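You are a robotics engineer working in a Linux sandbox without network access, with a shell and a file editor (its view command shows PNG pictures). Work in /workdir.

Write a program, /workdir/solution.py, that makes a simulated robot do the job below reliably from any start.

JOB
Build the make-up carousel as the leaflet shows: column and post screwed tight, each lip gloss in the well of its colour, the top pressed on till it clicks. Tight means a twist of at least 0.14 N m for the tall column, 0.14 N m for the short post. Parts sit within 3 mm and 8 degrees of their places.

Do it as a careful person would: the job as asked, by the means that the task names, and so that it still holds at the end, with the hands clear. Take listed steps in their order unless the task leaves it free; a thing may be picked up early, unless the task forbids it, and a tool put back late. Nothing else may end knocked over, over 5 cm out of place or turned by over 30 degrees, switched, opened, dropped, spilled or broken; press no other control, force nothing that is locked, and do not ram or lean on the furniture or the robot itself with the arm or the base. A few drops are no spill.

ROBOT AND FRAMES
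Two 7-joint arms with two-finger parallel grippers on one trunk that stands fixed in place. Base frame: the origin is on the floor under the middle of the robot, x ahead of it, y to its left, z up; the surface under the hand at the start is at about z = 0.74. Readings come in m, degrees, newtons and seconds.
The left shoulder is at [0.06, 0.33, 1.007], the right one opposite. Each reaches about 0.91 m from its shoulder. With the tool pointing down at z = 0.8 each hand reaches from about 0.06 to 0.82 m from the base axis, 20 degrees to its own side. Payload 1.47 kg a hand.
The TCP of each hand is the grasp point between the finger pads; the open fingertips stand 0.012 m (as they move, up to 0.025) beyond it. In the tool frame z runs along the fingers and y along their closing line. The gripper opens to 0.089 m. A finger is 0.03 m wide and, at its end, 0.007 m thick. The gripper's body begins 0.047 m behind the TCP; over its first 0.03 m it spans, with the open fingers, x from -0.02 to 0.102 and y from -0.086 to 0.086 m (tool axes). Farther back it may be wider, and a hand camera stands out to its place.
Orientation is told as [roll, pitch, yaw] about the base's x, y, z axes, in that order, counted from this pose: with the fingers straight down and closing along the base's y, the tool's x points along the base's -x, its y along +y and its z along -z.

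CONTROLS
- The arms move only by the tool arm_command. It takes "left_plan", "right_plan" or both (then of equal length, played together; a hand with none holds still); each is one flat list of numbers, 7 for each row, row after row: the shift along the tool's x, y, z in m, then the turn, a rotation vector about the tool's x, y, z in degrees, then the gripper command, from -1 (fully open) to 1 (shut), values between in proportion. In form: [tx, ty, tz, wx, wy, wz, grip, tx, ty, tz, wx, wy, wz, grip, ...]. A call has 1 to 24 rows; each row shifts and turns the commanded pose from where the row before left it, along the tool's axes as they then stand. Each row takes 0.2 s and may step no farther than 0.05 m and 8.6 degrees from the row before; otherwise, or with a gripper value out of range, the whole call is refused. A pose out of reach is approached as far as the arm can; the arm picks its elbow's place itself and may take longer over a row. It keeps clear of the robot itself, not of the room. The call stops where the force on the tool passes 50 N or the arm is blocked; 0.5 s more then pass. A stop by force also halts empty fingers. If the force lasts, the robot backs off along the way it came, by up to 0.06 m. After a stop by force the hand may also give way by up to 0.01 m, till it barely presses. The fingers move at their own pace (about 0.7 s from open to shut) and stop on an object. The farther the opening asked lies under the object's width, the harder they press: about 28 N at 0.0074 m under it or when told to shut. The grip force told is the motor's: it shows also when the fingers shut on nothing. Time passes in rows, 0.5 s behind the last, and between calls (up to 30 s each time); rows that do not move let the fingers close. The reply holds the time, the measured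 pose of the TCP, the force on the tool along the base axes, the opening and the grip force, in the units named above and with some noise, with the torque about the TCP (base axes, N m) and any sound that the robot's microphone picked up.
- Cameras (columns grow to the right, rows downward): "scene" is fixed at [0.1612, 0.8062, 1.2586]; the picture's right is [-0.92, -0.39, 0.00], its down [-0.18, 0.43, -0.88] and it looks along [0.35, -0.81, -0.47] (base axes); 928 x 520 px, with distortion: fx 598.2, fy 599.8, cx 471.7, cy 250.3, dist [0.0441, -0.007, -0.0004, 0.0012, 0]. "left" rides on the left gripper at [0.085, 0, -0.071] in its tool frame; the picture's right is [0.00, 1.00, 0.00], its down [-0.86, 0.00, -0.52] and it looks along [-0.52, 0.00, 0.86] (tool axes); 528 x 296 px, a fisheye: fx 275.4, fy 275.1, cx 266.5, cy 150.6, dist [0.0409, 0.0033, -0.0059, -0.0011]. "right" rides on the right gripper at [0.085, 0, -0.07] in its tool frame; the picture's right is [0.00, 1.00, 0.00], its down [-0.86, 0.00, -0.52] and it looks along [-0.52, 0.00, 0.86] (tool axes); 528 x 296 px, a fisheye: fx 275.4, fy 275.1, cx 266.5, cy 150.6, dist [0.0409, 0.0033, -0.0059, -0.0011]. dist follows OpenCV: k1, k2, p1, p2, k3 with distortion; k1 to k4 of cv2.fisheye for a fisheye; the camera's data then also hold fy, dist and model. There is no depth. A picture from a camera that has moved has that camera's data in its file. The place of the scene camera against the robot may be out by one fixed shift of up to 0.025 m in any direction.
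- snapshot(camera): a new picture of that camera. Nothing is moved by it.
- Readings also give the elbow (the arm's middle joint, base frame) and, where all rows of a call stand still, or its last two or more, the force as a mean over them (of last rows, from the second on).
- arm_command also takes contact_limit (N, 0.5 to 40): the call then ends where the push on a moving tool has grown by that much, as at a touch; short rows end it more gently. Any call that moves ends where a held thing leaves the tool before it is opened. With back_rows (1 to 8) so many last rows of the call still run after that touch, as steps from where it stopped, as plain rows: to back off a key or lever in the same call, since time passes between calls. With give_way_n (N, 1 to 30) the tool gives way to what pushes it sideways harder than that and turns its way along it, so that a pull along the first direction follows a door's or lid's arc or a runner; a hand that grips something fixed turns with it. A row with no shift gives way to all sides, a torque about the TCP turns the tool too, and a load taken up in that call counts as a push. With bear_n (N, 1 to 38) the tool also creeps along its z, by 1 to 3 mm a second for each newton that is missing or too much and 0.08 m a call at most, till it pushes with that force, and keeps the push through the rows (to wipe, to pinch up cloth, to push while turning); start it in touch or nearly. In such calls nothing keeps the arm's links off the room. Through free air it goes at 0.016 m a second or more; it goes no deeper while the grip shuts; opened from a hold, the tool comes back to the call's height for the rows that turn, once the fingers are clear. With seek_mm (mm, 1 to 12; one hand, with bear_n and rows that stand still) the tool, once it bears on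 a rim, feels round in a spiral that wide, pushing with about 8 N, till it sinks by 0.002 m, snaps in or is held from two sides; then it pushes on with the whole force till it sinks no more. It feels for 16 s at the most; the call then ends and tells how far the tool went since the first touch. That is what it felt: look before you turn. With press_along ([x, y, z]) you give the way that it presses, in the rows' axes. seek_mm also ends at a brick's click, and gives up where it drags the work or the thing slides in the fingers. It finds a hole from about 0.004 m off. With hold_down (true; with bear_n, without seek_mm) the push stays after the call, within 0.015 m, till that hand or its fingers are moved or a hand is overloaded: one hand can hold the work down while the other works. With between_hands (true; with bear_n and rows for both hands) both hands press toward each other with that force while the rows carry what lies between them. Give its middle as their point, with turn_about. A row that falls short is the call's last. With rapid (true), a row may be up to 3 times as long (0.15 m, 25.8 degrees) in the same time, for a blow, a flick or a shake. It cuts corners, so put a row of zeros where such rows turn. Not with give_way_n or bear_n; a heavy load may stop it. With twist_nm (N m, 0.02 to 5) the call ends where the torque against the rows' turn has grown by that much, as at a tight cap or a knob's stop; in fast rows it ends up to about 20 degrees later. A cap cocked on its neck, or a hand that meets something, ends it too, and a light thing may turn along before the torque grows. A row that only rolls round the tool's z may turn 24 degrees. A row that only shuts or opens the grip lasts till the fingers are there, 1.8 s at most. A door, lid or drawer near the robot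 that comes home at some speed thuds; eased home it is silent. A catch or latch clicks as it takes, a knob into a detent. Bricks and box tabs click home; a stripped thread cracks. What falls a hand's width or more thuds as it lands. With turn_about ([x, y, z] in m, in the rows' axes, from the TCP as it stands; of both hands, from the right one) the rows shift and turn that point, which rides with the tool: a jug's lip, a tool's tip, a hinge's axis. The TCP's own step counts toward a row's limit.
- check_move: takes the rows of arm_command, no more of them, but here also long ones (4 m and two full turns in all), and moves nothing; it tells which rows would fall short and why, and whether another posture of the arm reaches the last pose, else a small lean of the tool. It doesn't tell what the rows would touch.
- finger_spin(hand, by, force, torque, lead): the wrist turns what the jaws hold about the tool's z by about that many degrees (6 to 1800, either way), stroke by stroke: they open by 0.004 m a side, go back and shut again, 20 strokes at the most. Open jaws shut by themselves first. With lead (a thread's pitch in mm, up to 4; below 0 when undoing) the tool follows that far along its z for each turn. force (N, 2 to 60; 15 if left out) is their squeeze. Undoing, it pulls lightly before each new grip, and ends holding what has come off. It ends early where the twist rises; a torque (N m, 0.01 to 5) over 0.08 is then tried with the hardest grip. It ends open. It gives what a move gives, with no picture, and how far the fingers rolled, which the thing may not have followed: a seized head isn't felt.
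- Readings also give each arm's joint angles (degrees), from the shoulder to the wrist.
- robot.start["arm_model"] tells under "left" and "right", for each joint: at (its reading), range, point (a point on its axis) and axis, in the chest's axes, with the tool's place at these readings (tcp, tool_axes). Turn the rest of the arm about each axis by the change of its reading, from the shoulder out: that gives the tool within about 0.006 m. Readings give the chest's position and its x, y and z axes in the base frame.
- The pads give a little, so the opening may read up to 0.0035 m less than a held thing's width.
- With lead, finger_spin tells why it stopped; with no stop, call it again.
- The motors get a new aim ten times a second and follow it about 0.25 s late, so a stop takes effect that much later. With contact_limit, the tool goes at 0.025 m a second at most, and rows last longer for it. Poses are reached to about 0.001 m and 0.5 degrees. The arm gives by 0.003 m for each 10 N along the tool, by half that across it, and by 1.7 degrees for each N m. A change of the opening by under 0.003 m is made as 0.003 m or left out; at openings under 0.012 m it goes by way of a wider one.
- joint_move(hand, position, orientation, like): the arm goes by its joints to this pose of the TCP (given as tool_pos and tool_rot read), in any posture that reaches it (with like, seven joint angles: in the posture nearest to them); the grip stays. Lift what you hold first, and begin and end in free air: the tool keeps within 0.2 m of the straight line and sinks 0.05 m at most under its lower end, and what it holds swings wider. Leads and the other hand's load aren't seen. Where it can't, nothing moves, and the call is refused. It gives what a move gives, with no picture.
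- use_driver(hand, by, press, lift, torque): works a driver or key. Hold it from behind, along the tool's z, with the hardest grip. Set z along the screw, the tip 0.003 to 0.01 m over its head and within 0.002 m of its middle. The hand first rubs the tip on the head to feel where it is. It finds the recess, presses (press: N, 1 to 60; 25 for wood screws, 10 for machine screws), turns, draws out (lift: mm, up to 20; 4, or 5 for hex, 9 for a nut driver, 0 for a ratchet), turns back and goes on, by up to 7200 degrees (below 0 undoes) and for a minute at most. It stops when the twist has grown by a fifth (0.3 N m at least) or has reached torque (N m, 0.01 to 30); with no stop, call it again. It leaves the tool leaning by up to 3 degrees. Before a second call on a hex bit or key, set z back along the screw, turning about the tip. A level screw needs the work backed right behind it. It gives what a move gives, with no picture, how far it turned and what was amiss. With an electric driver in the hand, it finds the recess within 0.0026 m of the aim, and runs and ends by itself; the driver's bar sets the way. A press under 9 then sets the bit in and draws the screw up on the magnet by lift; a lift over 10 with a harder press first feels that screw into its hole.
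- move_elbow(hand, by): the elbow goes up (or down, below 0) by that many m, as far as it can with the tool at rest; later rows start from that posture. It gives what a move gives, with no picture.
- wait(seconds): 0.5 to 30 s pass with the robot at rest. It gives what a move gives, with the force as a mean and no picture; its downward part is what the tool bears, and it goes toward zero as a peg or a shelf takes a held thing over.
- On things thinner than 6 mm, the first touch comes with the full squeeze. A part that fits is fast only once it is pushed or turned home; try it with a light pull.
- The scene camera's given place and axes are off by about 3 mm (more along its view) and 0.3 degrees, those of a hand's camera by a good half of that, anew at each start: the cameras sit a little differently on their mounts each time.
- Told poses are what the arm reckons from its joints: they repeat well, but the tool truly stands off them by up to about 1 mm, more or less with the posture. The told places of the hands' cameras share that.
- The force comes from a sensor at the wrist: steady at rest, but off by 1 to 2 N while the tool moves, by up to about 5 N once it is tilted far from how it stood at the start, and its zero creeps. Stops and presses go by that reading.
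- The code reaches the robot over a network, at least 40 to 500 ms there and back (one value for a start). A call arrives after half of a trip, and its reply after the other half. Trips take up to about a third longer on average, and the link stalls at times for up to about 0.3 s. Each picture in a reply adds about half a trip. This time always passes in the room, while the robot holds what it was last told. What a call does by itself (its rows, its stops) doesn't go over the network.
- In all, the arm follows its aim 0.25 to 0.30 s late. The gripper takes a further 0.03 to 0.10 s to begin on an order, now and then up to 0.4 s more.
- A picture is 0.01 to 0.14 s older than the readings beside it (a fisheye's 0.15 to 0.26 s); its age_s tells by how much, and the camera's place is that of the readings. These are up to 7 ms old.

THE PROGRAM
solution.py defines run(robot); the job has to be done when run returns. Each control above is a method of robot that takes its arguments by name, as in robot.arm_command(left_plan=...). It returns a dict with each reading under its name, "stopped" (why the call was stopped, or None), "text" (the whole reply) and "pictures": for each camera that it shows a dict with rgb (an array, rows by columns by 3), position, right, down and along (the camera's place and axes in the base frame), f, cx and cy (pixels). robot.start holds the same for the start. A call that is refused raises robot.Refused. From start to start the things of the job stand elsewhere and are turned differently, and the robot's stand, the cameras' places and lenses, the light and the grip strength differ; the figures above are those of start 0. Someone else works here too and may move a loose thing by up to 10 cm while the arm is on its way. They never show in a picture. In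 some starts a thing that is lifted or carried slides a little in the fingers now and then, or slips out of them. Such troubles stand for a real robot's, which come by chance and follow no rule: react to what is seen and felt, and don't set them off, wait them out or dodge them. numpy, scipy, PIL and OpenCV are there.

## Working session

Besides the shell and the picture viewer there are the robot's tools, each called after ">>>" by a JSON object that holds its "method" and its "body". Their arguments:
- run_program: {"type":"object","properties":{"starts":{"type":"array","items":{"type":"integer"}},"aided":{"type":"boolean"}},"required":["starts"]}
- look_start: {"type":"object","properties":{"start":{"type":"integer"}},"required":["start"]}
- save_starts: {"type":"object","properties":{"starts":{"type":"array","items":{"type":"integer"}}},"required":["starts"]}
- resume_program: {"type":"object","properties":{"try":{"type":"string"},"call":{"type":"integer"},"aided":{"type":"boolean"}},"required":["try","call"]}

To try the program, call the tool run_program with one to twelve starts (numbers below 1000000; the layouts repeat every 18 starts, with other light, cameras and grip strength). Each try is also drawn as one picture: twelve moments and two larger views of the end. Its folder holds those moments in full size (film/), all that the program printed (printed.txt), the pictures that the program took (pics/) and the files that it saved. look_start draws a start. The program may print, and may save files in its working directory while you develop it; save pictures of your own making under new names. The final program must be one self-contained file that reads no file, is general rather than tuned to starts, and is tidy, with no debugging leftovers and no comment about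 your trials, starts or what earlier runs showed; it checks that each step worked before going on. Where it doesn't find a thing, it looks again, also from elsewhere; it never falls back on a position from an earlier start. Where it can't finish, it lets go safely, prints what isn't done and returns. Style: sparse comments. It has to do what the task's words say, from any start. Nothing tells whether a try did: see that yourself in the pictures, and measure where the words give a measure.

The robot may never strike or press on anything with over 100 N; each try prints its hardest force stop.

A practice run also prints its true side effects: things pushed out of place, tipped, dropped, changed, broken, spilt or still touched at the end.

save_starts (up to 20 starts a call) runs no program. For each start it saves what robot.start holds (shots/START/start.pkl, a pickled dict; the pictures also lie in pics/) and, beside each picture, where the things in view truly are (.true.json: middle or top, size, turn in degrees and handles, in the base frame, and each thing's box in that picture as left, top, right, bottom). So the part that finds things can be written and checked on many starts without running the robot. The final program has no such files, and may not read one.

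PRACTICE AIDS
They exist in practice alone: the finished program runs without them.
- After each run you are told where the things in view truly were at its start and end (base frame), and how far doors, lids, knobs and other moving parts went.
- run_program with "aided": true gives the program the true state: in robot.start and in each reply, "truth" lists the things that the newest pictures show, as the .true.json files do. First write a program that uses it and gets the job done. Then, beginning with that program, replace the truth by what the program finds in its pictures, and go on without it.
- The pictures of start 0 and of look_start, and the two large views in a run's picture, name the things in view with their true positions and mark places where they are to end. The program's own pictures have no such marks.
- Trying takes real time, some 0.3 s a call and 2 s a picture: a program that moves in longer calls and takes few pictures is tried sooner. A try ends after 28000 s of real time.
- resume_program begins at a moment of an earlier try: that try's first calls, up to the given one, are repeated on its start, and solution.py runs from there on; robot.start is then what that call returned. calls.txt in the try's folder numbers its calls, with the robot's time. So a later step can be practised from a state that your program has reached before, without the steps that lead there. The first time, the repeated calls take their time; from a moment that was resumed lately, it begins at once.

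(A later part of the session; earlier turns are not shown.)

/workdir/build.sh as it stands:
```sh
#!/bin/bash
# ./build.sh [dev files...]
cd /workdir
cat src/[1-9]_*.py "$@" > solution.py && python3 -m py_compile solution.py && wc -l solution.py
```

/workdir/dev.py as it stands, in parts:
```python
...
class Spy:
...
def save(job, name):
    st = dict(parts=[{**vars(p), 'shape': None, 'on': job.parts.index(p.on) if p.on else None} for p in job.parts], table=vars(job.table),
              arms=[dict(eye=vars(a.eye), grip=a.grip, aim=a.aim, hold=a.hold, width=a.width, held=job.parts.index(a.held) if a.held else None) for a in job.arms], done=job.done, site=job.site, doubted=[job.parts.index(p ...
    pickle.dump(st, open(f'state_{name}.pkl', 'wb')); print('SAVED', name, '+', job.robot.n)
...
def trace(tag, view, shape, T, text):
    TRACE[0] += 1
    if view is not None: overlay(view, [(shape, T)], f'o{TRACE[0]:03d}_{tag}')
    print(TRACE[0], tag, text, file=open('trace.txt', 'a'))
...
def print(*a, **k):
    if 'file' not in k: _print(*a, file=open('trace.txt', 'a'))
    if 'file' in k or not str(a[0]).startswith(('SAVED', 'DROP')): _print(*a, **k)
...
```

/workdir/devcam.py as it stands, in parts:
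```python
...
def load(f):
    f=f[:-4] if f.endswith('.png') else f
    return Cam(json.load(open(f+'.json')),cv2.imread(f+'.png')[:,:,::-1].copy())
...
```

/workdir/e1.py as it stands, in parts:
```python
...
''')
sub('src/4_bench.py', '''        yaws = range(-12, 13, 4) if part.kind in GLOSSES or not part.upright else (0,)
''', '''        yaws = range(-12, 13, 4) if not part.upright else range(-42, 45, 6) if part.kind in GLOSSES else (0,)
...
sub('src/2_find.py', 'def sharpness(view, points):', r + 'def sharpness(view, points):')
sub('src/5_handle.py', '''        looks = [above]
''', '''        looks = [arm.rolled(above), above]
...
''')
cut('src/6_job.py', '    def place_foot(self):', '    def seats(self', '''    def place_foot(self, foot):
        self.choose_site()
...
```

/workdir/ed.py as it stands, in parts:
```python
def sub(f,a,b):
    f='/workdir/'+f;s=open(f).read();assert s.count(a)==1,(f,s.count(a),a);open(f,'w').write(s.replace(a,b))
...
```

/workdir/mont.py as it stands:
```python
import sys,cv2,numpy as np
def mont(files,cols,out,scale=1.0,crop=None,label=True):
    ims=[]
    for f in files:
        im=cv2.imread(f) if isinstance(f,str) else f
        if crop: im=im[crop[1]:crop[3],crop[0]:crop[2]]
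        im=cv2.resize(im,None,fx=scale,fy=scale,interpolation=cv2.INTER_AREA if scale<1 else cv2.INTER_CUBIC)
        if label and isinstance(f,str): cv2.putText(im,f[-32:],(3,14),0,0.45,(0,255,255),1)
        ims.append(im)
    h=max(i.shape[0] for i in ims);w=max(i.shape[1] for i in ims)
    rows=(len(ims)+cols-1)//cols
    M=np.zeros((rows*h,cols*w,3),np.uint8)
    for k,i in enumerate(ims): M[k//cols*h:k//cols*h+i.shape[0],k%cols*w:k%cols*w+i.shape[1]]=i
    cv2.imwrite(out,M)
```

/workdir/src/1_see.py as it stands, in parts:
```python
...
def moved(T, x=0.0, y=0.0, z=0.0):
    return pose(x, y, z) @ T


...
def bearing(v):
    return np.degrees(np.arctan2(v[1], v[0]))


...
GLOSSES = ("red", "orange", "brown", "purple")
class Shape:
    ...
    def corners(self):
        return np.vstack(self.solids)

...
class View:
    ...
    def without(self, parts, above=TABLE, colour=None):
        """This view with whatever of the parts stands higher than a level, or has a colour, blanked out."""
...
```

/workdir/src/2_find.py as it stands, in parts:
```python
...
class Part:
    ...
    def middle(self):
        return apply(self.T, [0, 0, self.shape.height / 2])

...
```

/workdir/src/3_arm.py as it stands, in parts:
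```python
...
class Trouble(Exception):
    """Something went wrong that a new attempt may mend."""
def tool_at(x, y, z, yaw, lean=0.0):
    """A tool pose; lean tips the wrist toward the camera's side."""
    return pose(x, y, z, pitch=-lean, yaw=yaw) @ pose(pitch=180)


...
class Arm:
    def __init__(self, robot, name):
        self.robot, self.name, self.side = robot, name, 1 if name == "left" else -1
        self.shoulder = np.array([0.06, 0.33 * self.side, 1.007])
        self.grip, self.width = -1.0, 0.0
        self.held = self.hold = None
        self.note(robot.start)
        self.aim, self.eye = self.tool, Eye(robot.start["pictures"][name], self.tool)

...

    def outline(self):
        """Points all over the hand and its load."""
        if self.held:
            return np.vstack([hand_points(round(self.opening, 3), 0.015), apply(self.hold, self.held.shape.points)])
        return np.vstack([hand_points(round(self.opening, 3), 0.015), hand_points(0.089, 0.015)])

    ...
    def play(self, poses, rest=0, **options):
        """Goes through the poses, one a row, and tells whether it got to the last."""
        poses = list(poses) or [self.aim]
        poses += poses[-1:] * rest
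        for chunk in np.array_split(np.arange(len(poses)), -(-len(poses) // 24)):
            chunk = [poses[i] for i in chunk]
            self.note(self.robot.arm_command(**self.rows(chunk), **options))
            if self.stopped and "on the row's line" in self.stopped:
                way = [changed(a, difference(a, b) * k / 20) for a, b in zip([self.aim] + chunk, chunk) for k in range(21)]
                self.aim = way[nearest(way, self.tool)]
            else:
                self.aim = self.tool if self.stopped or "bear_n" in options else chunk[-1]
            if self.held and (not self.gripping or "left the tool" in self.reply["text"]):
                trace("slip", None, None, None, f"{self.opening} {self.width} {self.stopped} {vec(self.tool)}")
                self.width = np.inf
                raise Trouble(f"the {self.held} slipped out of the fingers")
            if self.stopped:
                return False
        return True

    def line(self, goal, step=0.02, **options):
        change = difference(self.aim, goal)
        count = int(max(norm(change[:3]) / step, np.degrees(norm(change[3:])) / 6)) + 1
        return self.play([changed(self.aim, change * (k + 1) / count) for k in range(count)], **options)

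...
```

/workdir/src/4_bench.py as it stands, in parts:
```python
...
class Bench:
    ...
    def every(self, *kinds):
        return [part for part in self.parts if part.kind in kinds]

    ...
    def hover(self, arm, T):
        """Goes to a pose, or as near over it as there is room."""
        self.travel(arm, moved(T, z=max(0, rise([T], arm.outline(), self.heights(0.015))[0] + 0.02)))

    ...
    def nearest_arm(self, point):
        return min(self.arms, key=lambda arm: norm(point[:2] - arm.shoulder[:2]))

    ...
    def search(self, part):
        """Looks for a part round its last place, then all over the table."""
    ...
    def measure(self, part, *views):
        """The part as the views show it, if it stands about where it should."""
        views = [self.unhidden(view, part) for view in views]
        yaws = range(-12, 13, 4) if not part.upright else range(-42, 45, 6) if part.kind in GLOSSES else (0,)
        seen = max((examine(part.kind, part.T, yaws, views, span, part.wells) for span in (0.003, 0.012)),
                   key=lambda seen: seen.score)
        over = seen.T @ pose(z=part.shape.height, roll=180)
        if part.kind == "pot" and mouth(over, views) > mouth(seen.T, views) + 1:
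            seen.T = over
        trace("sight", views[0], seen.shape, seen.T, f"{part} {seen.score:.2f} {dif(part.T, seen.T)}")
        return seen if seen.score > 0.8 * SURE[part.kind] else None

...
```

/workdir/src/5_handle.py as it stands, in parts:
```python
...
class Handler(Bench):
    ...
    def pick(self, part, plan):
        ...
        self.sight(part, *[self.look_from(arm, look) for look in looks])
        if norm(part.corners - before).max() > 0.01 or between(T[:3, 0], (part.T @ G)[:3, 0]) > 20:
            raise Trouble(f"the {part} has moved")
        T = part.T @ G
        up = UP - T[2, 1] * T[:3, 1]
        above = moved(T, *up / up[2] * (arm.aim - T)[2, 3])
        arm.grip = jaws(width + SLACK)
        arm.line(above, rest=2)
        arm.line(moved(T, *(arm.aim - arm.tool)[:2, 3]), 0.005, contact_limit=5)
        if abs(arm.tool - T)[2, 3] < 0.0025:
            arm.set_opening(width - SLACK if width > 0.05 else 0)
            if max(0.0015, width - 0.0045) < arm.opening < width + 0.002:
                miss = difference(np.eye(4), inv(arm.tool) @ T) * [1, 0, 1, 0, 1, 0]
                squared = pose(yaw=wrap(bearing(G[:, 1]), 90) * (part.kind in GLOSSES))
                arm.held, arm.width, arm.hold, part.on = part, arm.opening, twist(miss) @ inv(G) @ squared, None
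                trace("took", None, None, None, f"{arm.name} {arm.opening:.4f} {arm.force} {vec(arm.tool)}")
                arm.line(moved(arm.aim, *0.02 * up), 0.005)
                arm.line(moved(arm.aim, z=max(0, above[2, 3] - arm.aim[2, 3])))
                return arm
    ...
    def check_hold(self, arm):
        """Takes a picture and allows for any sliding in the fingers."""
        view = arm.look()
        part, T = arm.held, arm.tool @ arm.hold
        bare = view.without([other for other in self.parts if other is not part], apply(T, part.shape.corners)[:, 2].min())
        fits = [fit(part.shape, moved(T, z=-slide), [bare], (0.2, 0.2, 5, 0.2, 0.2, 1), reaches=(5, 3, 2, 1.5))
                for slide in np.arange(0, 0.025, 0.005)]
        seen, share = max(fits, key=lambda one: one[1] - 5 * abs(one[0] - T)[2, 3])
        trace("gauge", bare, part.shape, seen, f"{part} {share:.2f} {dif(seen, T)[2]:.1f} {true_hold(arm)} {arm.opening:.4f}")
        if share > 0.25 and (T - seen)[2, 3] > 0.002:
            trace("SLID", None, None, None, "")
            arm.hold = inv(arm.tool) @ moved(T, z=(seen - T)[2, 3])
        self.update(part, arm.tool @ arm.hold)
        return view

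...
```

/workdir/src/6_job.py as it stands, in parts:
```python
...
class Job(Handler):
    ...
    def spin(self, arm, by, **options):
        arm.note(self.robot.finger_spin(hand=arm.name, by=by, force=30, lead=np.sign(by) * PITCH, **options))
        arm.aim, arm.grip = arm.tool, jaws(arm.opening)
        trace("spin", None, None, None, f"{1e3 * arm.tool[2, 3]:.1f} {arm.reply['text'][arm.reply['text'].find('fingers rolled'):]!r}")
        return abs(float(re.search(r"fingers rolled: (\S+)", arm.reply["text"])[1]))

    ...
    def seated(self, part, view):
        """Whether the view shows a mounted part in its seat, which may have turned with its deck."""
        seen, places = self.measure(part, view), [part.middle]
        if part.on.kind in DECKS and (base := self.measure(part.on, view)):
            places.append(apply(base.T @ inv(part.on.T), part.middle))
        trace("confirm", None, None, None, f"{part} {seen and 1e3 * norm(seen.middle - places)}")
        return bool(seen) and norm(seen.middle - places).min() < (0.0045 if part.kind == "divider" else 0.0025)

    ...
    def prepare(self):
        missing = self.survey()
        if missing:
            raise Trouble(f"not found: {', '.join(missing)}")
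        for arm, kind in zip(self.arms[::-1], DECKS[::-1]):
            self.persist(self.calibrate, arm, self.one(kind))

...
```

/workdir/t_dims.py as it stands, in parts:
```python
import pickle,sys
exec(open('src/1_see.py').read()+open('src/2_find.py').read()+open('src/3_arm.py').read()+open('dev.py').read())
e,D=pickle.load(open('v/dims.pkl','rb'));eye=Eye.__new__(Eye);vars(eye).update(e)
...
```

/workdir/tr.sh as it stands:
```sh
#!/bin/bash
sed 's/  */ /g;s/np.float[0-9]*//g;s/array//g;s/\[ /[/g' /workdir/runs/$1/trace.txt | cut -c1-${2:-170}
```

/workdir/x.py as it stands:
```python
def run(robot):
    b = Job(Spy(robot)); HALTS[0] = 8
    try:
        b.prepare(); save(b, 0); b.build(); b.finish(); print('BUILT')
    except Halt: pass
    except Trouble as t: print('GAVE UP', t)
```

View /workdir/v/m1.png

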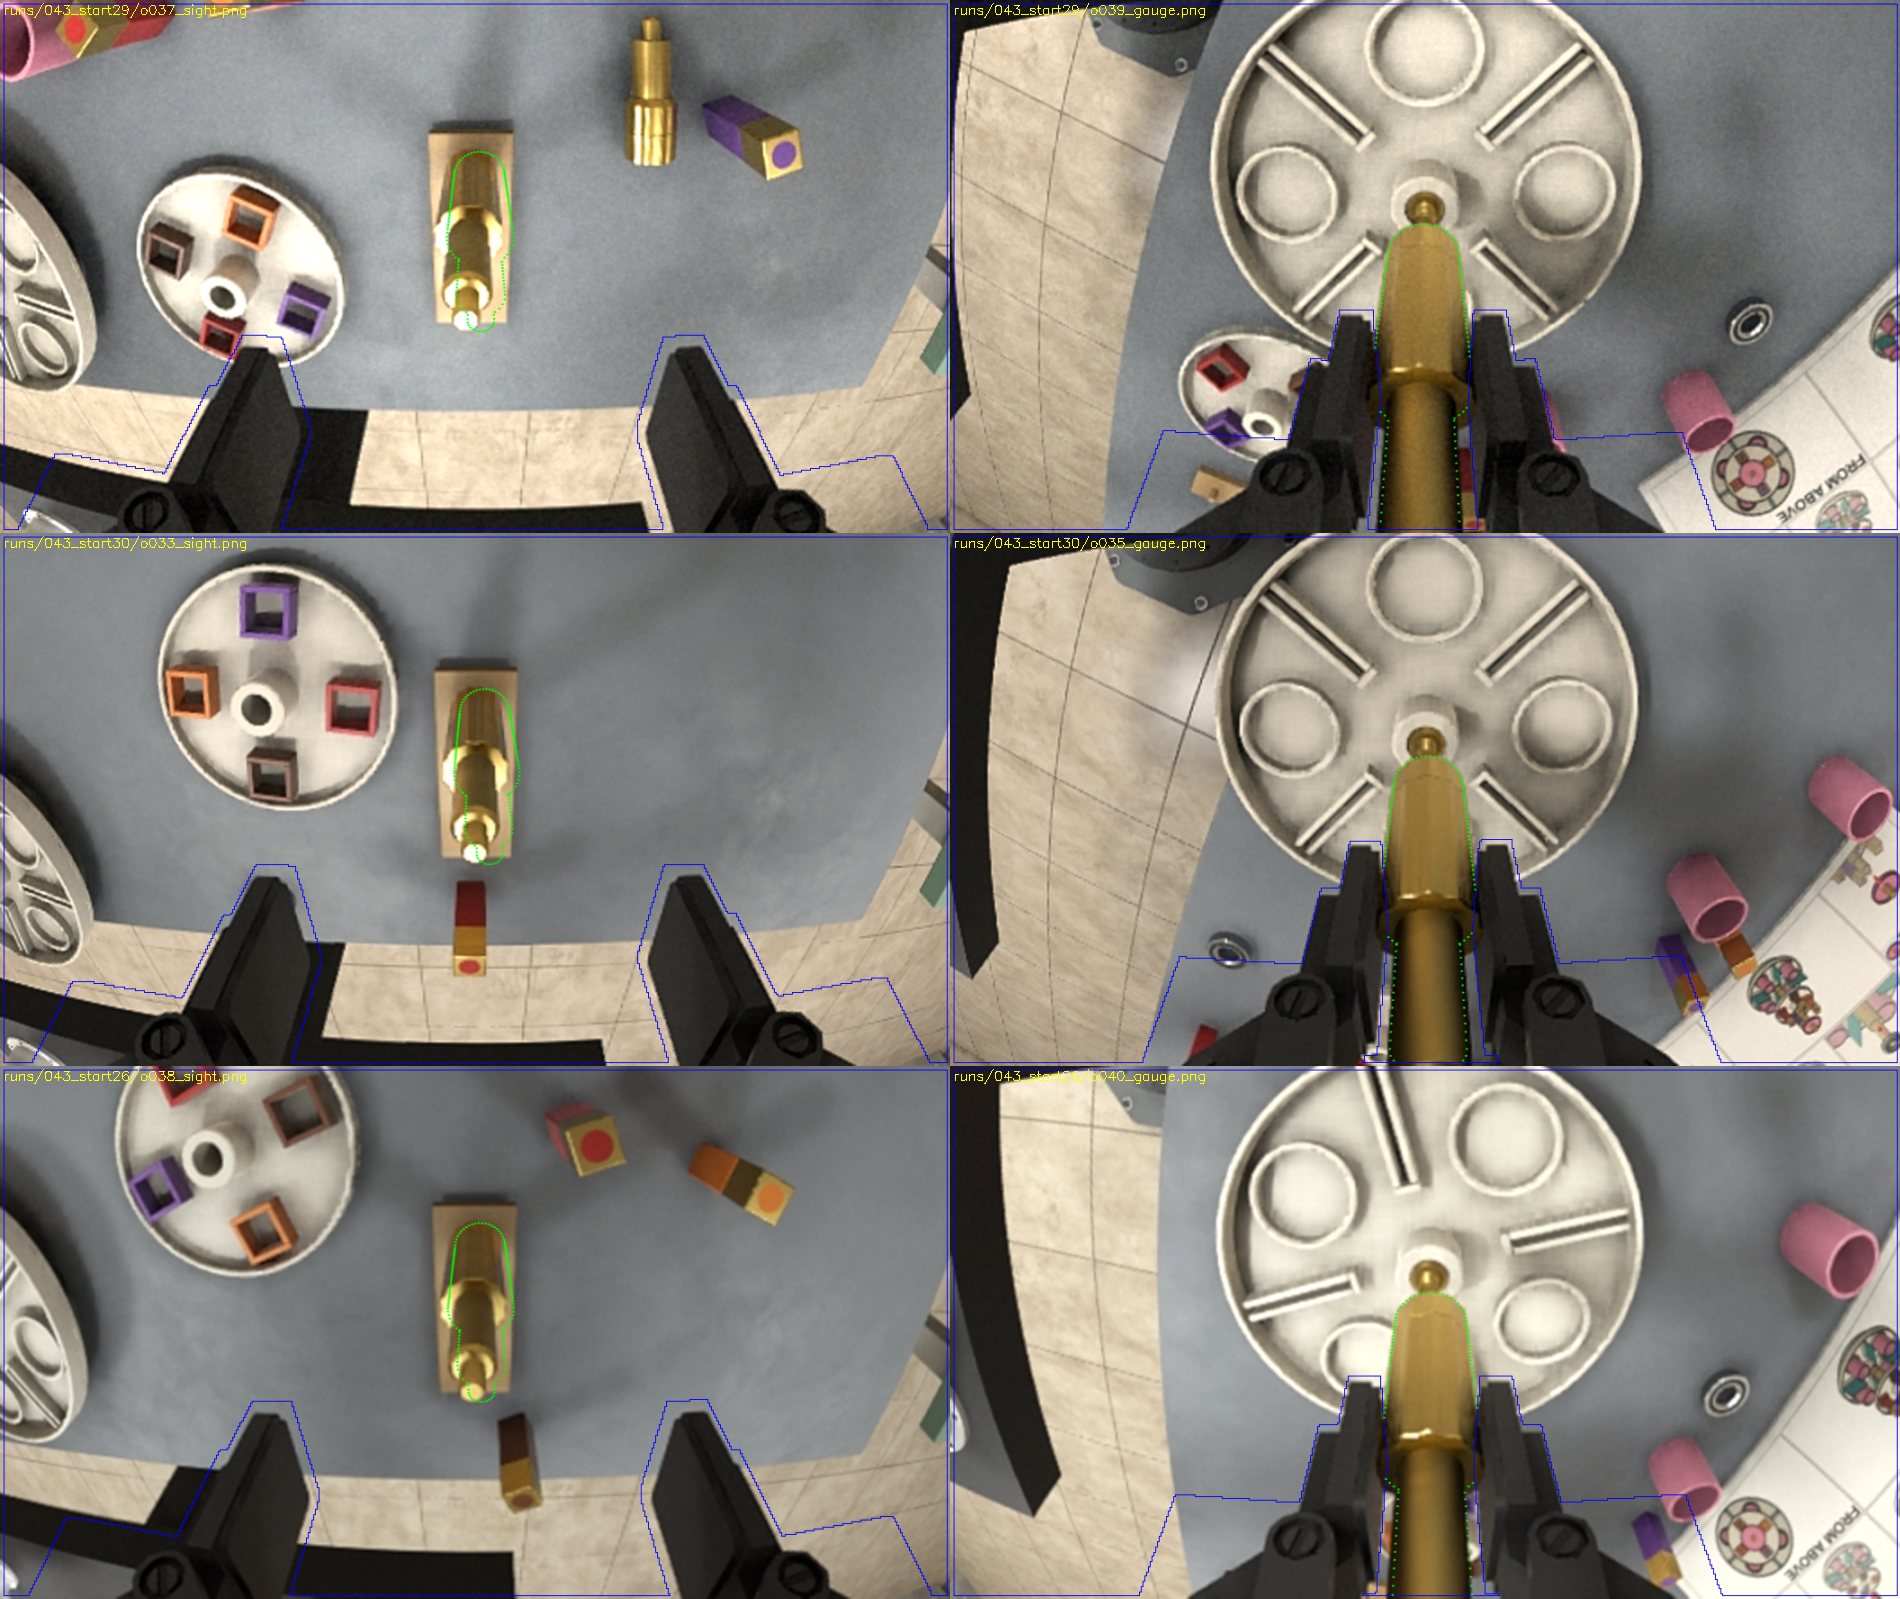

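```bash
cd /workdir
./tr.sh 043_start27 | grep -n "SAVED trouble97\|SAVED 6"; sed 's/  */ /g' runs/043_start27/log.txt | awk '$1>=283 && $1<=300' | cut -c1-260; cat t10.py
```

```text
104:SAVED 6 + 308
108:SAVED trouble97 + 318
283 snapshot {'camera': 'left'}
284 arm_command {'left_plan': 6} 696.0 [0.4871, 0.2193, 0.8309] [0.1, -0.1, 90.6] [-0.2, 1.0, -0.3] [-0.16, -0.03, -0.01] 0.0887 [17.1, 6.8, -2.5, 133.4, 0.3, 39.9, -75.1]
285 snapshot {'camera': 'left'}
286 arm_command {'left_plan': 4} 698.3 [0.4568, 0.2216, 0.8312] [-4.9, -0.3, 89.7] [0.3, 0.9, -0.3] [-0.14, 0.05, -0.02] 0.0156 [17.9, -0.5, -2.1, 144.1, -3.0, 31.8, -72.1]
287 arm_command {'left_plan': 9, 'contact_limit': 5} 700.9 [0.4593, 0.2197, 0.7901] [-4.8, -0.3, 89.7] [-0.2, 0.9, -0.6] [-0.14, -0.04, -0.03] 0.0156 [17.8, 6.5, -2.0, 144.5, -3.3, 24.4, -71.6]
288 arm_command {'left_plan': 1} 702.2 [0.4593, 0.2198, 0.7902] [-4.8, -0.3, 89.7] [-0.3, 0.9, -0.6] [-0.13, 0.0, -0.02] 0.0027 [17.8, 6.4, -2.0, 144.6, -3.3, 24.4, -71.6]
289 arm_command {'left_plan': 4} 703.8 [0.4575, 0.2195, 0.8099] [-4.9, -0.3, 89.7] [0.0, 0.8, -0.6] [-0.13, -0.01, -0.02] 0.0027 [17.7, 2.9, -1.8, 144.5, -3.2, 28.0, -71.6]
290 arm_command {'left_plan': 2} 705.1 [0.4571, 0.2199, 0.8317] [-4.9, -0.3, 89.7] [0.4, 1.1, -0.8] [-0.18, 0.06, -0.03] 0.0027 [17.7, -0.5, -1.7, 143.9, -3.0, 32.0, -71.9]
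291 arm_command {'left_plan': 14} 708.8 [0.4723, -0.0645, 0.919] [-1.4, 0.1, 110.6] [0.4, 1.2, -0.3] [-0.19, 0.06, -0.01] 0.0027 [39.5, 21.1, 5.4, 97.7, -3.7, 60.6, -23.0]
292 arm_command {'left_plan': 16} 712.8 [0.4786, -0.1955, 0.857] [-0.1, -0.6, 120.4] [-0.2, 1.2, -0.3] [-0.19, -0.03, -0.01] 0.0027 [48.0, 48.0, 6.0, 64.8, -5.0, 68.0, -5.7]
293 snapshot {'camera': 'left'}
294 arm_command {'left_plan': 1} 714.5 [0.4786, -0.1955, 0.8571] [-0.1, -0.6, 120.4] [-0.3, 1.1, -0.3] [-0.17, -0.04, -0.01] 0.0027 [48.0, 48.0, 6.0, 64.8, -5.0, 68.0, -5.7]
295 arm_command {'left_plan': 1} 715.6 [0.4778, -0.1963, 0.8569] [-0.1, -0.6, 119.9] [-0.2, 1.1, -0.4] [-0.17, -0.02, -0.01] 0.0027 [48.0, 48.0, 6.1, 64.7, -5.1, 68.1, -6.1]
296 arm_command {'left_plan': 8, 'contact_limit': 6} 718.0 [0.4768, -0.1965, 0.8346] [-0.1, -0.6, 119.9] [0.0, 1.0, -0.3] [-0.15, 0.0, -0.01] 0.0027 [48.0, 49.1, 6.1, 66.6, -5.2, 65.1, -5.9]
297 arm_command {'left_plan': 2} 719.2 [0.477, -0.1964, 0.8289] [-0.1, -0.6, 119.9] [0.1, 0.9, -0.6] [-0.13, 0.02, -0.01] 0.0027 [48.0, 49.5, 6.0, 66.8, -5.3, 64.5, -5.8]
298 arm_command {'left_plan': 2} 720.5 [0.4785, -0.1977, 0.8297] [-0.1, -0.6, 119.9] [0.2, 0.7, -0.5] [-0.12, 0.03, -0.02] 0.0027 [48.0, 49.9, 6.0, 66.0, -5.3, 64.9, -5.9]
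299 arm_command {'left_plan': 2} 721.7 [0.4774, -0.198, 0.8283] [-0.1, -0.6, 119.9] [-0.3, 1.3, -0.6] [-0.19, -0.04, 0.0] 0.0027 [48.1, 50.1, 6.1, 66.0, -5.3, 64.8, -5.8]
300 arm_command {'left_plan': 2} 722.9 [0.478, -0.1984, 0.8291] [-0.1, -0.6, 119.9] [0.1, 1.0, -0.9] [-0.15, 0.02, -0.01] 0.0027 [48.0, 50.1, 6.1, 65.8, -5.3, 65.0, -5.8]
import re,glob,collections,numpy as np
P=collections.defaultdict(list);C=collections.defaultdict(list);G=collections.defaultdict(list)
for f in sorted(glob.glob('runs/03[59]_*/trace.txt')+glob.glob('runs/042_*/trace.txt')):
    L=open(f).read().split('\n')
    for i,l in enumerate(L[:-1]):
        m=re.match(r'(\d+) sight (.*) (\d\.\d\d) \[(.*)\]',l)
        if m:
            k=m[2].split()[-1] if 'gloss' in m[2] else m[2]; v=np.array(m[4].split(),float); row=(float(m[3]),np.linalg.norm(v[:2]),abs(v[5]),f[5:-10]+':'+m[1])
            if L[i+1].startswith('SAVED') and 'trouble' not in L[i+1]: C[k].append(row)
            elif ' took ' in L[i+1]: P[k].append(row)
        m=re.match(r'(\d+) gauge (.*?) (\d\.\d\d) (\S+) (true \[(.*)\])?',l)
        if m and f[5:8]!='035': G[m[2].split()[-1]].append((float(m[3]),float(m[4]),np.array(m[6].split(),float) if m[6] else None,f[5:-10]+':'+m[1]))
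for name,D in (('pick',P),('confirm',C)):
    print(name)
    for k,R in D.items():
        A=np.array([r[:3] for r in R]); print('  %-11s n%3d score'%(k,len(R)),np.percentile(A[:,0],[0,10,50]).round(2),'shift',np.percentile(A[:,1],[50,90,100]).round(1),'yaw',np.percentile(A[:,2],[50,90,100]).round(1), 'worst',R[A[:,0].argmin()][3],R[A[:,1].argmax()][3])
print('gauge')
for k,R in G.items():
    t=np.array([r[2] for r in R if r[2] is not None]).reshape(-1,3)
    print('  ',k,len(R),'share',np.percentile([r[0] for r in R],[0,10,50]).round(2),'slide',np.percentile([r[1] for r in R],[0,10,50,90,100]).round(1),'true x',np.percentile(abs(t[:,0]),[50,90,100]).round(1) if len(t) else '',[(r[1],r[2],r[3]) for r in R if r[1]>2 or (r[2] is not None and abs(r[2]).max()>2)])
```

```bash
cd /workdir && for r in runs/039_start* runs/042_start* runs/043_start*; do echo -n "$r: "; ./tr.sh $(basename $r) | grep -B1 SLID | grep gauge | cut -d' ' -f3- | tr '\n' '|'; echo; done; echo; for k in ring "large deck" column divider pot "small deck" post gloss top; do echo "$k: $(for r in runs/043_start*; do ./tr.sh $(basename $r) | grep "gauge.*$k" | sed "s/.*$k //" | awk '{printf "%s ", $2}'; done)"; done
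```

```text
runs/039_start14: 
runs/039_start15: 
runs/039_start16: 
runs/039_start17: 
runs/039_start18: 
runs/039_start19: 
runs/042_start20: 
runs/042_start21: 
runs/042_start22: 
runs/042_start23: 
runs/042_start24: orange lip gloss 0.45 7.5 true [4.8 0.1 -0.1] 0.0180|
runs/043_start25: 
runs/043_start26: column 0.57 3.7 0.0248|divider 1.00 4.3 true [1.5 0.3 3.8] 0.0028|
runs/043_start27: 
runs/043_start28: 
runs/043_start29: column 0.54 7.6 0.0248|
runs/043_start30: column 0.50 8.3 0.0248|

ring: -0.6 -0.7 -1.0 -1.0 -1.2 -0.9 -0.7 -0.7 -0.4 -1.1 -0.5 -0.5 
large deck: 0.2 0.2 0.0 -0.3 -0.3 -0.0 
column: -0.2 3.7 -1.8 -2.0 7.6 -1.4 8.3 -0.8 
divider: -0.8 -0.8 -1.9 0.1 -0.2 -0.8 -0.1 4.3 -0.6 -0.3 -1.8 -0.7 -1.9 -1.3 -1.3 -0.1 -0.4 -1.0 -0.7 -0.4 0.7 -0.1 0.4 -0.1 
pot: -0.4 0.1 -1.0 -0.7 0.0 -2.6 -0.1 -0.6 -0.2 -0.2 -0.3 -2.6 -0.5 -1.0 -0.1 -0.6 -1.8 -3.1 -0.2 0.2 -1.1 0.5 0.4 -0.2 
small deck: -0.2 -0.3 -0.4 0.0 -0.0 0.3 
post: -0.5 -1.7 -1.3 -1.0 -0.9 -0.2 
gloss: 0.1 -0.6 -0.8 -1.8 -3.0 -1.2 -0.1 -2.5 -1.4 -1.6 0.4 -0.6 1.9 0.8 0.7 -2.0 -2.0 -1.1 -1.4 -0.4 -0.1 0.4 0.6 -1.5 
top: -0.3 -0.4 -0.9 -0.6 -0.0 0.1 
```

```bash
cd /workdir && sed 's/  */ /g' runs/043_start27/log.txt | awk '($1>=311 && $1<=318) || ($1>=354 && $1<=364)' | cut -c1-250; python3 - <<'EOF'
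import pickle
s=pickle.load(open('shots/0/start.pkl','rb'))
print([j['range'] for j in s['arm_model']['left']['joints']] if isinstance(s['arm_model']['left'],dict) and 'joints' in s['arm_model']['left'] else s['arm_model']['left'])
EOF
```

```text
311 arm_command {'right_plan': 18} 753.1 [0.4131, -0.2078, 0.936] [0.3, -0.1, 167.6] [0.0, 0.2, -0.2] [-0.04, 0.01, 0.01] 0.0887 [10.2, -16.4, 8.6, 138.9, 2.6, 57.5, 29.4]
312 arm_command {'right_plan': 20} 758.0 [0.4062, 0.2155, 0.8314] [0.1, 0.1, 90.9] [0.0, 0.5, -0.4] [-0.07, 0.01, 0.0] 0.0887 [46.0, 43.8, 16.6, 77.9, -13.1, 60.3, 153.8]
313 snapshot {'camera': 'right'}
314 arm_command {'right_plan': 6} 760.6 [0.4503, 0.2164, 0.8272] [0.1, 0.1, 90.9] [0.1, 0.4, -0.3] [-0.05, 0.02, 0.01] 0.0887 [45.0, 50.0, 15.3, 67.6, -12.9, 64.1, 149.8]
315 snapshot {'camera': 'right'}
316 arm_command {'right_plan': 3} 762.6 [0.4308, 0.2206, 0.8277] [3.0, 0.2, 89.3] [0.0, 0.6, -0.4] [-0.07, 0.01, 0.01] 0.0156 [45.4, 49.8, 16.1, 67.8, -10.8, 65.7, 151.4]
317 arm_command {'right_plan': 9, 'contact_limit': 5} 765.2 [0.4304, 0.2211, 0.7866] [3.0, 0.2, 89.3] [0.1, 0.3, -0.3] [-0.04, 0.02, 0.01] 0.0156 [45.8, 52.8, 15.2, 69.3, -11.1, 61.2, 151.6]
318 arm_command {'right_plan': 3} 766.7 [0.4313, 0.2204, 0.8283] [3.0, 0.2, 89.3] [-0.1, 0.4, -0.4] [-0.05, 0.0, 0.01] 0.0156 [45.7, 49.7, 15.4, 67.8, -10.2, 65.7, 151.1]
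354 snapshot {'camera': 'right'}
355 arm_command {'right_plan': 4} 874.0 [0.4316, 0.2214, 0.8263] [3.9, 0.9, 89.9] [0.0, 0.5, -0.3] [-0.06, 0.01, 0.02] 0.0156 [41.7, 52.7, 23.1, 64.5, -16.5, 69.0, 153.2]
356 arm_command {'right_plan': 8, 'contact_limit': 5} 876.4 [0.4292, 0.2229, 0.7865] [3.9, 0.9, 89.9] [0.1, 0.4, -0.3] [-0.04, 0.02, 0.02] 0.0156 [42.2, 55.4, 22.0, 66.2, -16.9, 64.5, 153.6]
357 arm_command {'right_plan': 1} 877.7 [0.4288, 0.2231, 0.7865] [4.0, 0.9, 90.0] [-0.7, 0.6, -0.2] [-0.03, 0.06, 0.03] 0.0027 [42.2, 55.5, 22.0, 66.2, -16.9, 64.5, 153.5]
358 arm_command {'right_plan': 4} 879.3 [0.4305, 0.2226, 0.806] [3.9, 1.0, 89.9] [-0.3, -0.1, -0.7] [0.02, -0.04, 0.01] 0.0027 [42.2, 54.1, 22.1, 65.3, -16.3, 66.7, 153.3]
359 arm_command {'right_plan': 1} 880.5 [0.4304, 0.223, 0.8264] [3.9, 0.9, 89.9] [0.0, 0.5, -0.5] [-0.06, 0.01, 0.0] 0.0027 [42.4, 52.7, 22.2, 64.3, -15.7, 69.0, 153.0]
360 arm_command {'right_plan': 17} 884.8 [0.4176, 0.0808, 0.8497] [0.3, -2.0, -169.0] [0.2, 0.3, -0.5] [-0.04, 0.02, 0.02] 0.0027 [9.0, 31.0, 45.6, 105.5, -25.0, 56.2, 54.4]
361 arm_command {'right_plan': 19} 889.4 [0.4035, -0.0703, 0.852] [0.0, -0.1, -60.6] [-0.1, 0.5, -0.6] [-0.06, -0.02, 0.01] 0.0027 [-45.6, 26.5, 85.2, 132.7, -35.2, 50.7, -56.2]
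362 snapshot {'camera': 'right'}
363 arm_command {'right_plan': 1} 891.1 [0.4035, -0.0703, 0.852] [0.0, -0.1, -60.6] [-0.1, 0.5, -0.7] [-0.06, -0.02, 0.01] 0.0027 [-45.6, 26.5, 85.2, 132.7, -35.2, 50.7, -56.2]
364 arm_command {'right_plan': 1} 892.2 [0.4043, -0.0692, 0.8519] [0.0, -0.1, -60.6] [-0.1, 0.5, -0.5] [-0.06, -0.02, 0.01] 0.0027 [-45.1, 26.6, 84.9, 132.5, -35.3, 50.8, -56.2]
{'at': [40.97, -8.83, -12.15, 112.21, -1.9, 76.42, -150.61], 'range': [[-175.0, 175.0], [-116.0, 118.0], [-175.0, 175.0], [-3.0, 181.0], [-175.0, 175.0], [-95.0, 178.0], [-175.0, 175.0]], 'point': [[0.06, 0.33, 0.0], [0.06, 0.33, 0.0], [0.0261, 0.3595, 0.2895], [0.0716, 0.3346, 0.2974], [0.3787, 0.1644, 0.2923], [0.3787, 0.1644, 0.2923], [0.4449, 0.1271, 0.1953]], 'axis': [[0.0, 0.0, -1.0], [0.6556, 0.7551, 0.0], [0.1159, -0.1006, -0.9882], [0.4839, 0.8745, -0.0323], [-0.8468, 0.4773, 0.2346], [0.491, 0.8712, -0.0001], [-0.0001, 0.0001, 1.0]], 'slides': [False, False, False, False, False, False, False], 'tcp': [0.445, 0.1271, 0.0455], 'tool_axes': [[-1.0, 0.0004, -0.0001], [0.0004, 1.0, -0.0001], [0.0001, -0.0001, -1.0]]}
```

```bash
cd /workdir && for s in 25 28 26; do ./tr.sh 043_start$s | grep -B2 "confirm orange" | grep "sight orange"; done; python3 - <<'EOF'
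import re,subprocess
from mont import *
F=[]
for s in (25,28,26):
    L=open(f'runs/043_start{s}/trace.txt').read().split('\n')
    F+=[f'runs/043_start{s}/o{int(L[i-2].split()[0]):03d}_sight.png' for i,l in enumerate(L) if 'confirm orange' in l][:4]
mont(F,4,'v/m1.png',1.1,(330,40,730,480))
EOF
```

```text
190 sight orange lip gloss 0.57 [1.1 2.9 -0. 0. 0. 1.4]
193 sight orange lip gloss 0.46 [11.2 -0. 0. -0. -0. 22.9]
196 sight orange lip gloss 0.51 [-2.3 0.1 0. 0. 0. -33.8]
199 sight orange lip gloss 0.37 [4. 0.8 -0. -0. -0. -26. ]
202 sight orange lip gloss 0.60 [0.7 -0. 0. 0. -0. -1.1]
196 sight orange lip gloss 0.57 [-2.5 1. -0. 0. -0. -0.9]
199 sight orange lip gloss 0.55 [-1.3 3.9 0. 0. -0. -15.7]
202 sight orange lip gloss 0.59 [-5.3 1.5 0. 0. 0. -31.1]
205 sight orange lip gloss 0.42 [2.8 1.6 0. 0. 0. -22.5]
208 sight orange lip gloss 0.55 [0.1 1.4 -0. 0. -0. 1.5]
209 sight orange lip gloss 0.74 [16. 5.4 -0. 0. 0. -0.4]
212 sight orange lip gloss 0.52 [-1.1 3.6 -0. 0. 0. -9. ]
215 sight orange lip gloss 0.56 [-1.2 2.3 -0. 0. 0. -20.7]
218 sight orange lip gloss 0.58 [0.3 -0.1 0. -0. -0. -0.5]
```

View /workdir/v/m1.png

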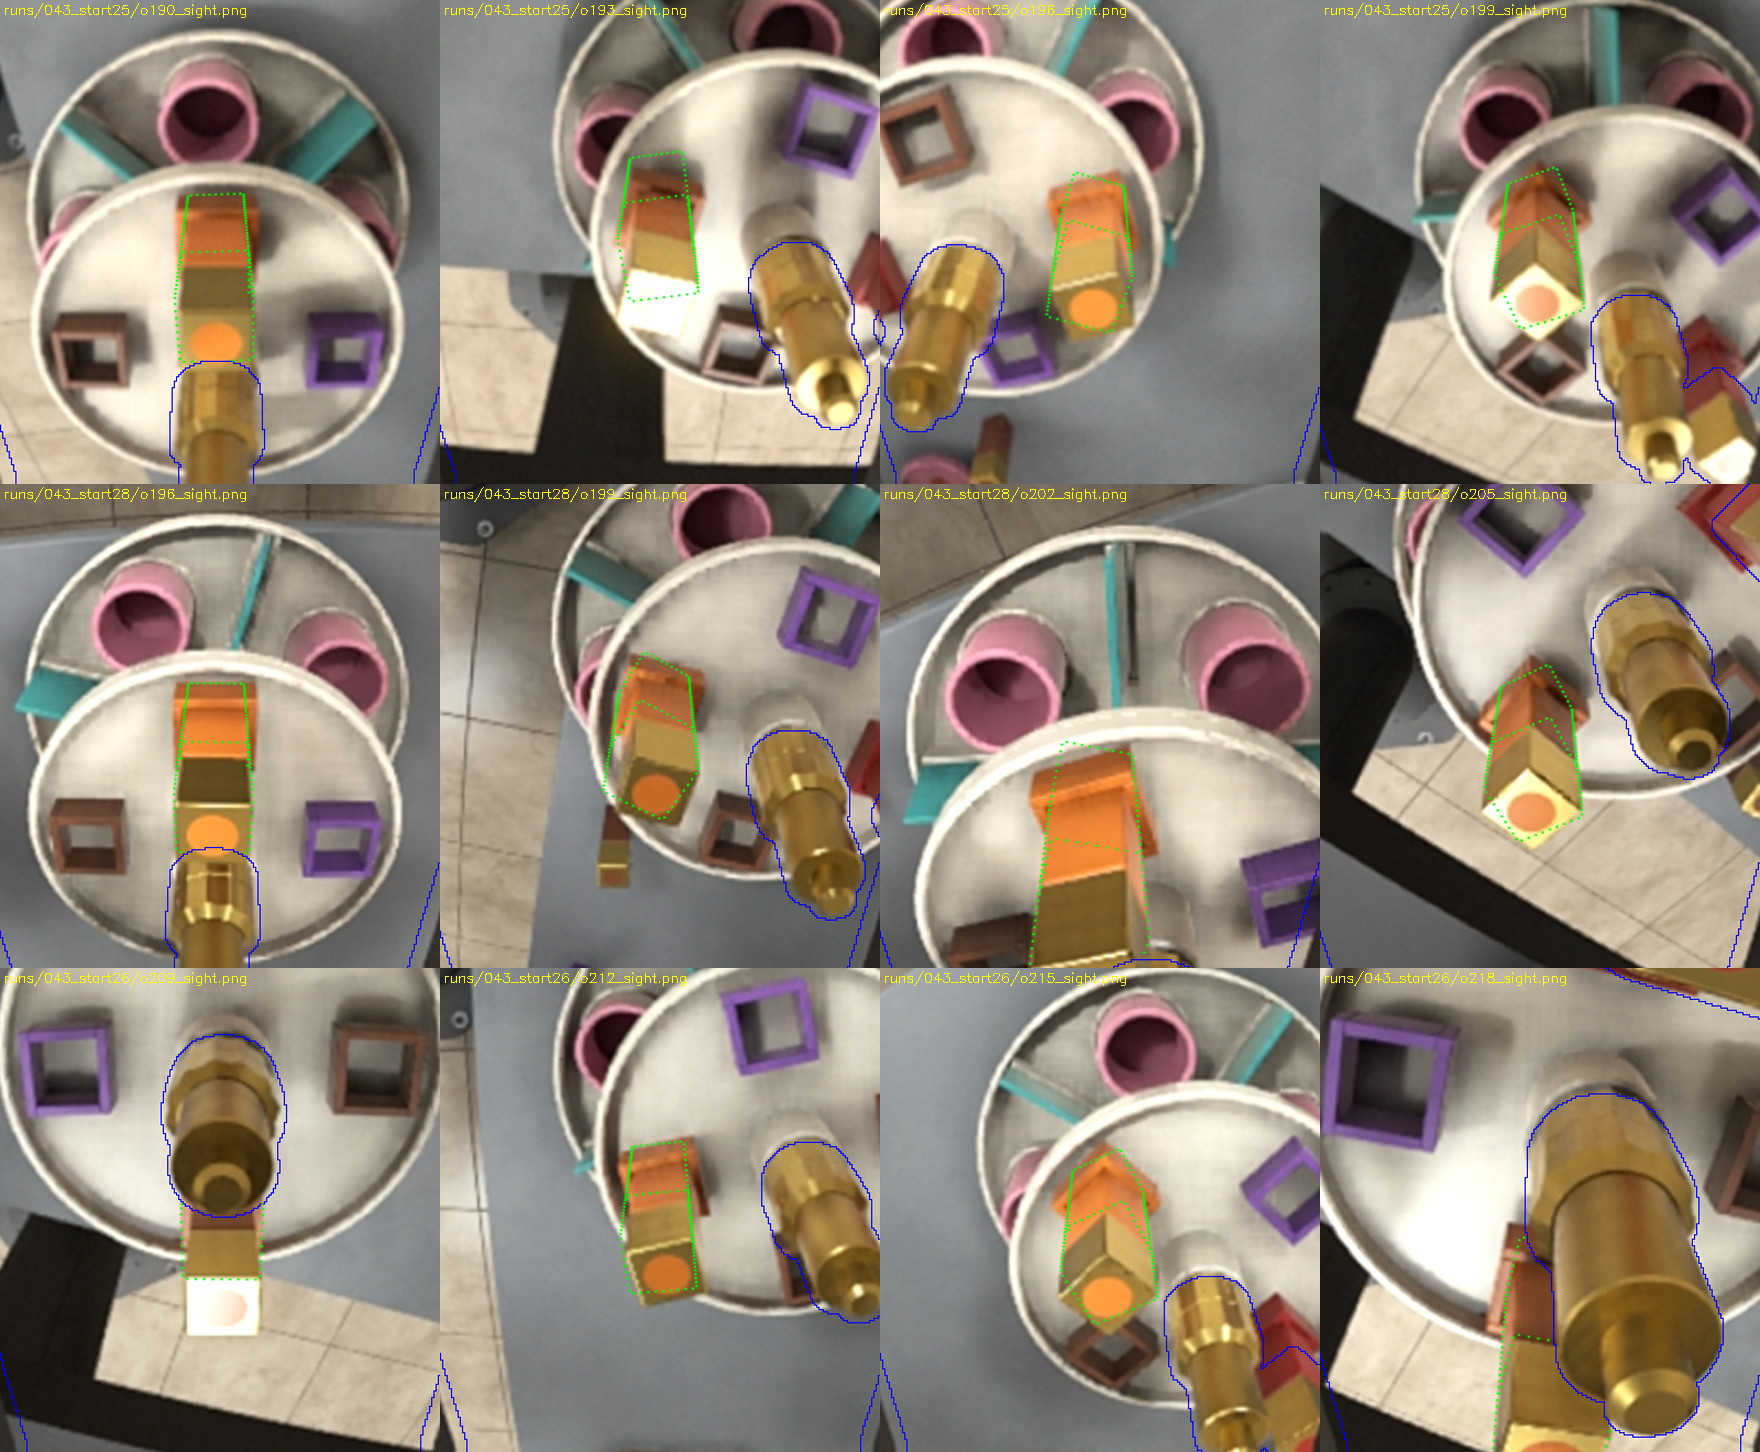

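```bash
cd /workdir && cat > e3.py <<'EOF'
from ed import *
sub('src/6_job.py', '''        seen, places = self.measure(part, view), [part.middle]
''', '''        seen, places = self.measure(part, view.without([part.on], colour=part.kind)), [part.middle]
''')
sub('src/6_job.py', '''.min() < (0.0045 if part.kind == "divider" else 0.0025)''', '''.min() < 0.0045''')
sub('src/4_bench.py', '''        yaws = range(-12, 13, 4) if not part.upright else range(-42, 45, 6) if part.kind in GLOSSES else (0,)
''', '''        yaws = (0,) if part.upright else range(-12, 13, 4)
        if part.kind in GLOSSES and part.upright and not part.on:
            yaws = range(-42, 45, 6)
''')
sub('src/5_handle.py', '''        arm.line(moved(T, *(arm.aim - arm.tool)[:2, 3]), 0.005, contact_limit=5)
        if abs(arm.tool - T)[2, 3] < 0.0025:
''', '''        if arm.line(moved(T, *(arm.aim - arm.tool)[:2, 3]), 0.005, contact_limit=5) or (arm.tool - T)[2, 3] < 0.0025:
''')
sub('src/6_job.py', '''        return abs(float(re.search''', '''        if re.search(r"(on|hold) nothing", arm.reply["text"]):
            raise arm.loss()
        return abs(float(re.search''')
sub('src/3_arm.py', '''                self.width = np.inf
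                raise Trouble(f"the {self.held} slipped out of the fingers")
''', '''                raise self.loss()
''')
sub('src/3_arm.py', '''    def outline(self):
''', '''    def loss(self):
        self.width = np.inf
        return Trouble(f"the {self.held} slipped out of the fingers")

    def outline(self):
''')
sub('src/5_handle.py', '''        """Takes a picture and allows for any sliding in the fingers."""''', '''        """Takes a picture and checks that the part hasn't slid in the fingers; for a divider that is allowed for."""''')
sub('src/5_handle.py', '''            trace("SLID", None, None, None, "")
''', '''            trace("SLID", None, None, None, "")
            if part.kind != "divider":
                raise Trouble(f"the {part} has slid in the fingers")
''')
sub('src/5_handle.py', '''(T - seen)[2, 3] > 0.002:''', '''(T - seen)[2, 3] > 0.0025:''')
EOF
python3 e3.py && cat >> dev.py <<'EOF'
def collect(robot):
    b = Job(Spy(robot)); truth = robot.start['truth']; b.prepare(); save(b, 0); out = []
    for p in b.every('column', *GLOSSES):
        arm = b.nearest_arm(p.middle); shots = []
        for roll in (30, 105, 180, 255, 330):
            try: b.hover(arm, tool_at(*p.middle[:2], p.corners[:, 2].max() + .04, bearing(p.middle - arm.shoulder) + arm.side * roll))
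            except Trouble: continue
            r = b.robot.snapshot(camera=arm.name); shots.append((r['pictures'][arm.name], r.get('truth')))
        out.append((b.parts.index(p), b.arms.index(arm), shots))
    pickle.dump(out, open('shots.pkl', 'wb'))
EOF
echo 'def run(robot): collect(robot)' > x.py; ./build.sh dev.py x.py; cat off.py
```

```text
1823 solution.py
"""offline job from a saved state"""
import glob,json
exec(''.join(open(f).read() for f in sorted(glob.glob('/workdir/src/[1-9]_*.py')))+open('/workdir/dev.py').read())
print=_print
def trace(*a): pass
class Fake:
    start=pickle.load(open('/workdir/shots/0/start.pkl','rb'))
    class Refused(Exception): pass
def offline(path):
    b=Job(Fake); load(b,path)
    for a in b.arms: a.tool=a.aim
    return b
def pics(run): return sorted(glob.glob(f'/workdir/runs/{run}/pics/*.png'),key=lambda f:int(f.split('/')[-1].split('_')[0]))[3:]
def view_of(b,f,opening=.0888):
    d=json.load(open(f[:-4]+'.json'));d['rgb']=cv2.imread(f)[:,:,::-1]
    return View(d,b.arms['right' in f.split('/')[-1]].eye,opening)
def hmap(b):
    H=b.table.heights(b.parts);im=cv2.applyColorMap(np.uint8(np.clip(np.sqrt(H/.25),0,1)*255),cv2.COLORMAP_TURBO);im[b.table.top==0]//=2;return im[::-1,::-1].copy()
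```

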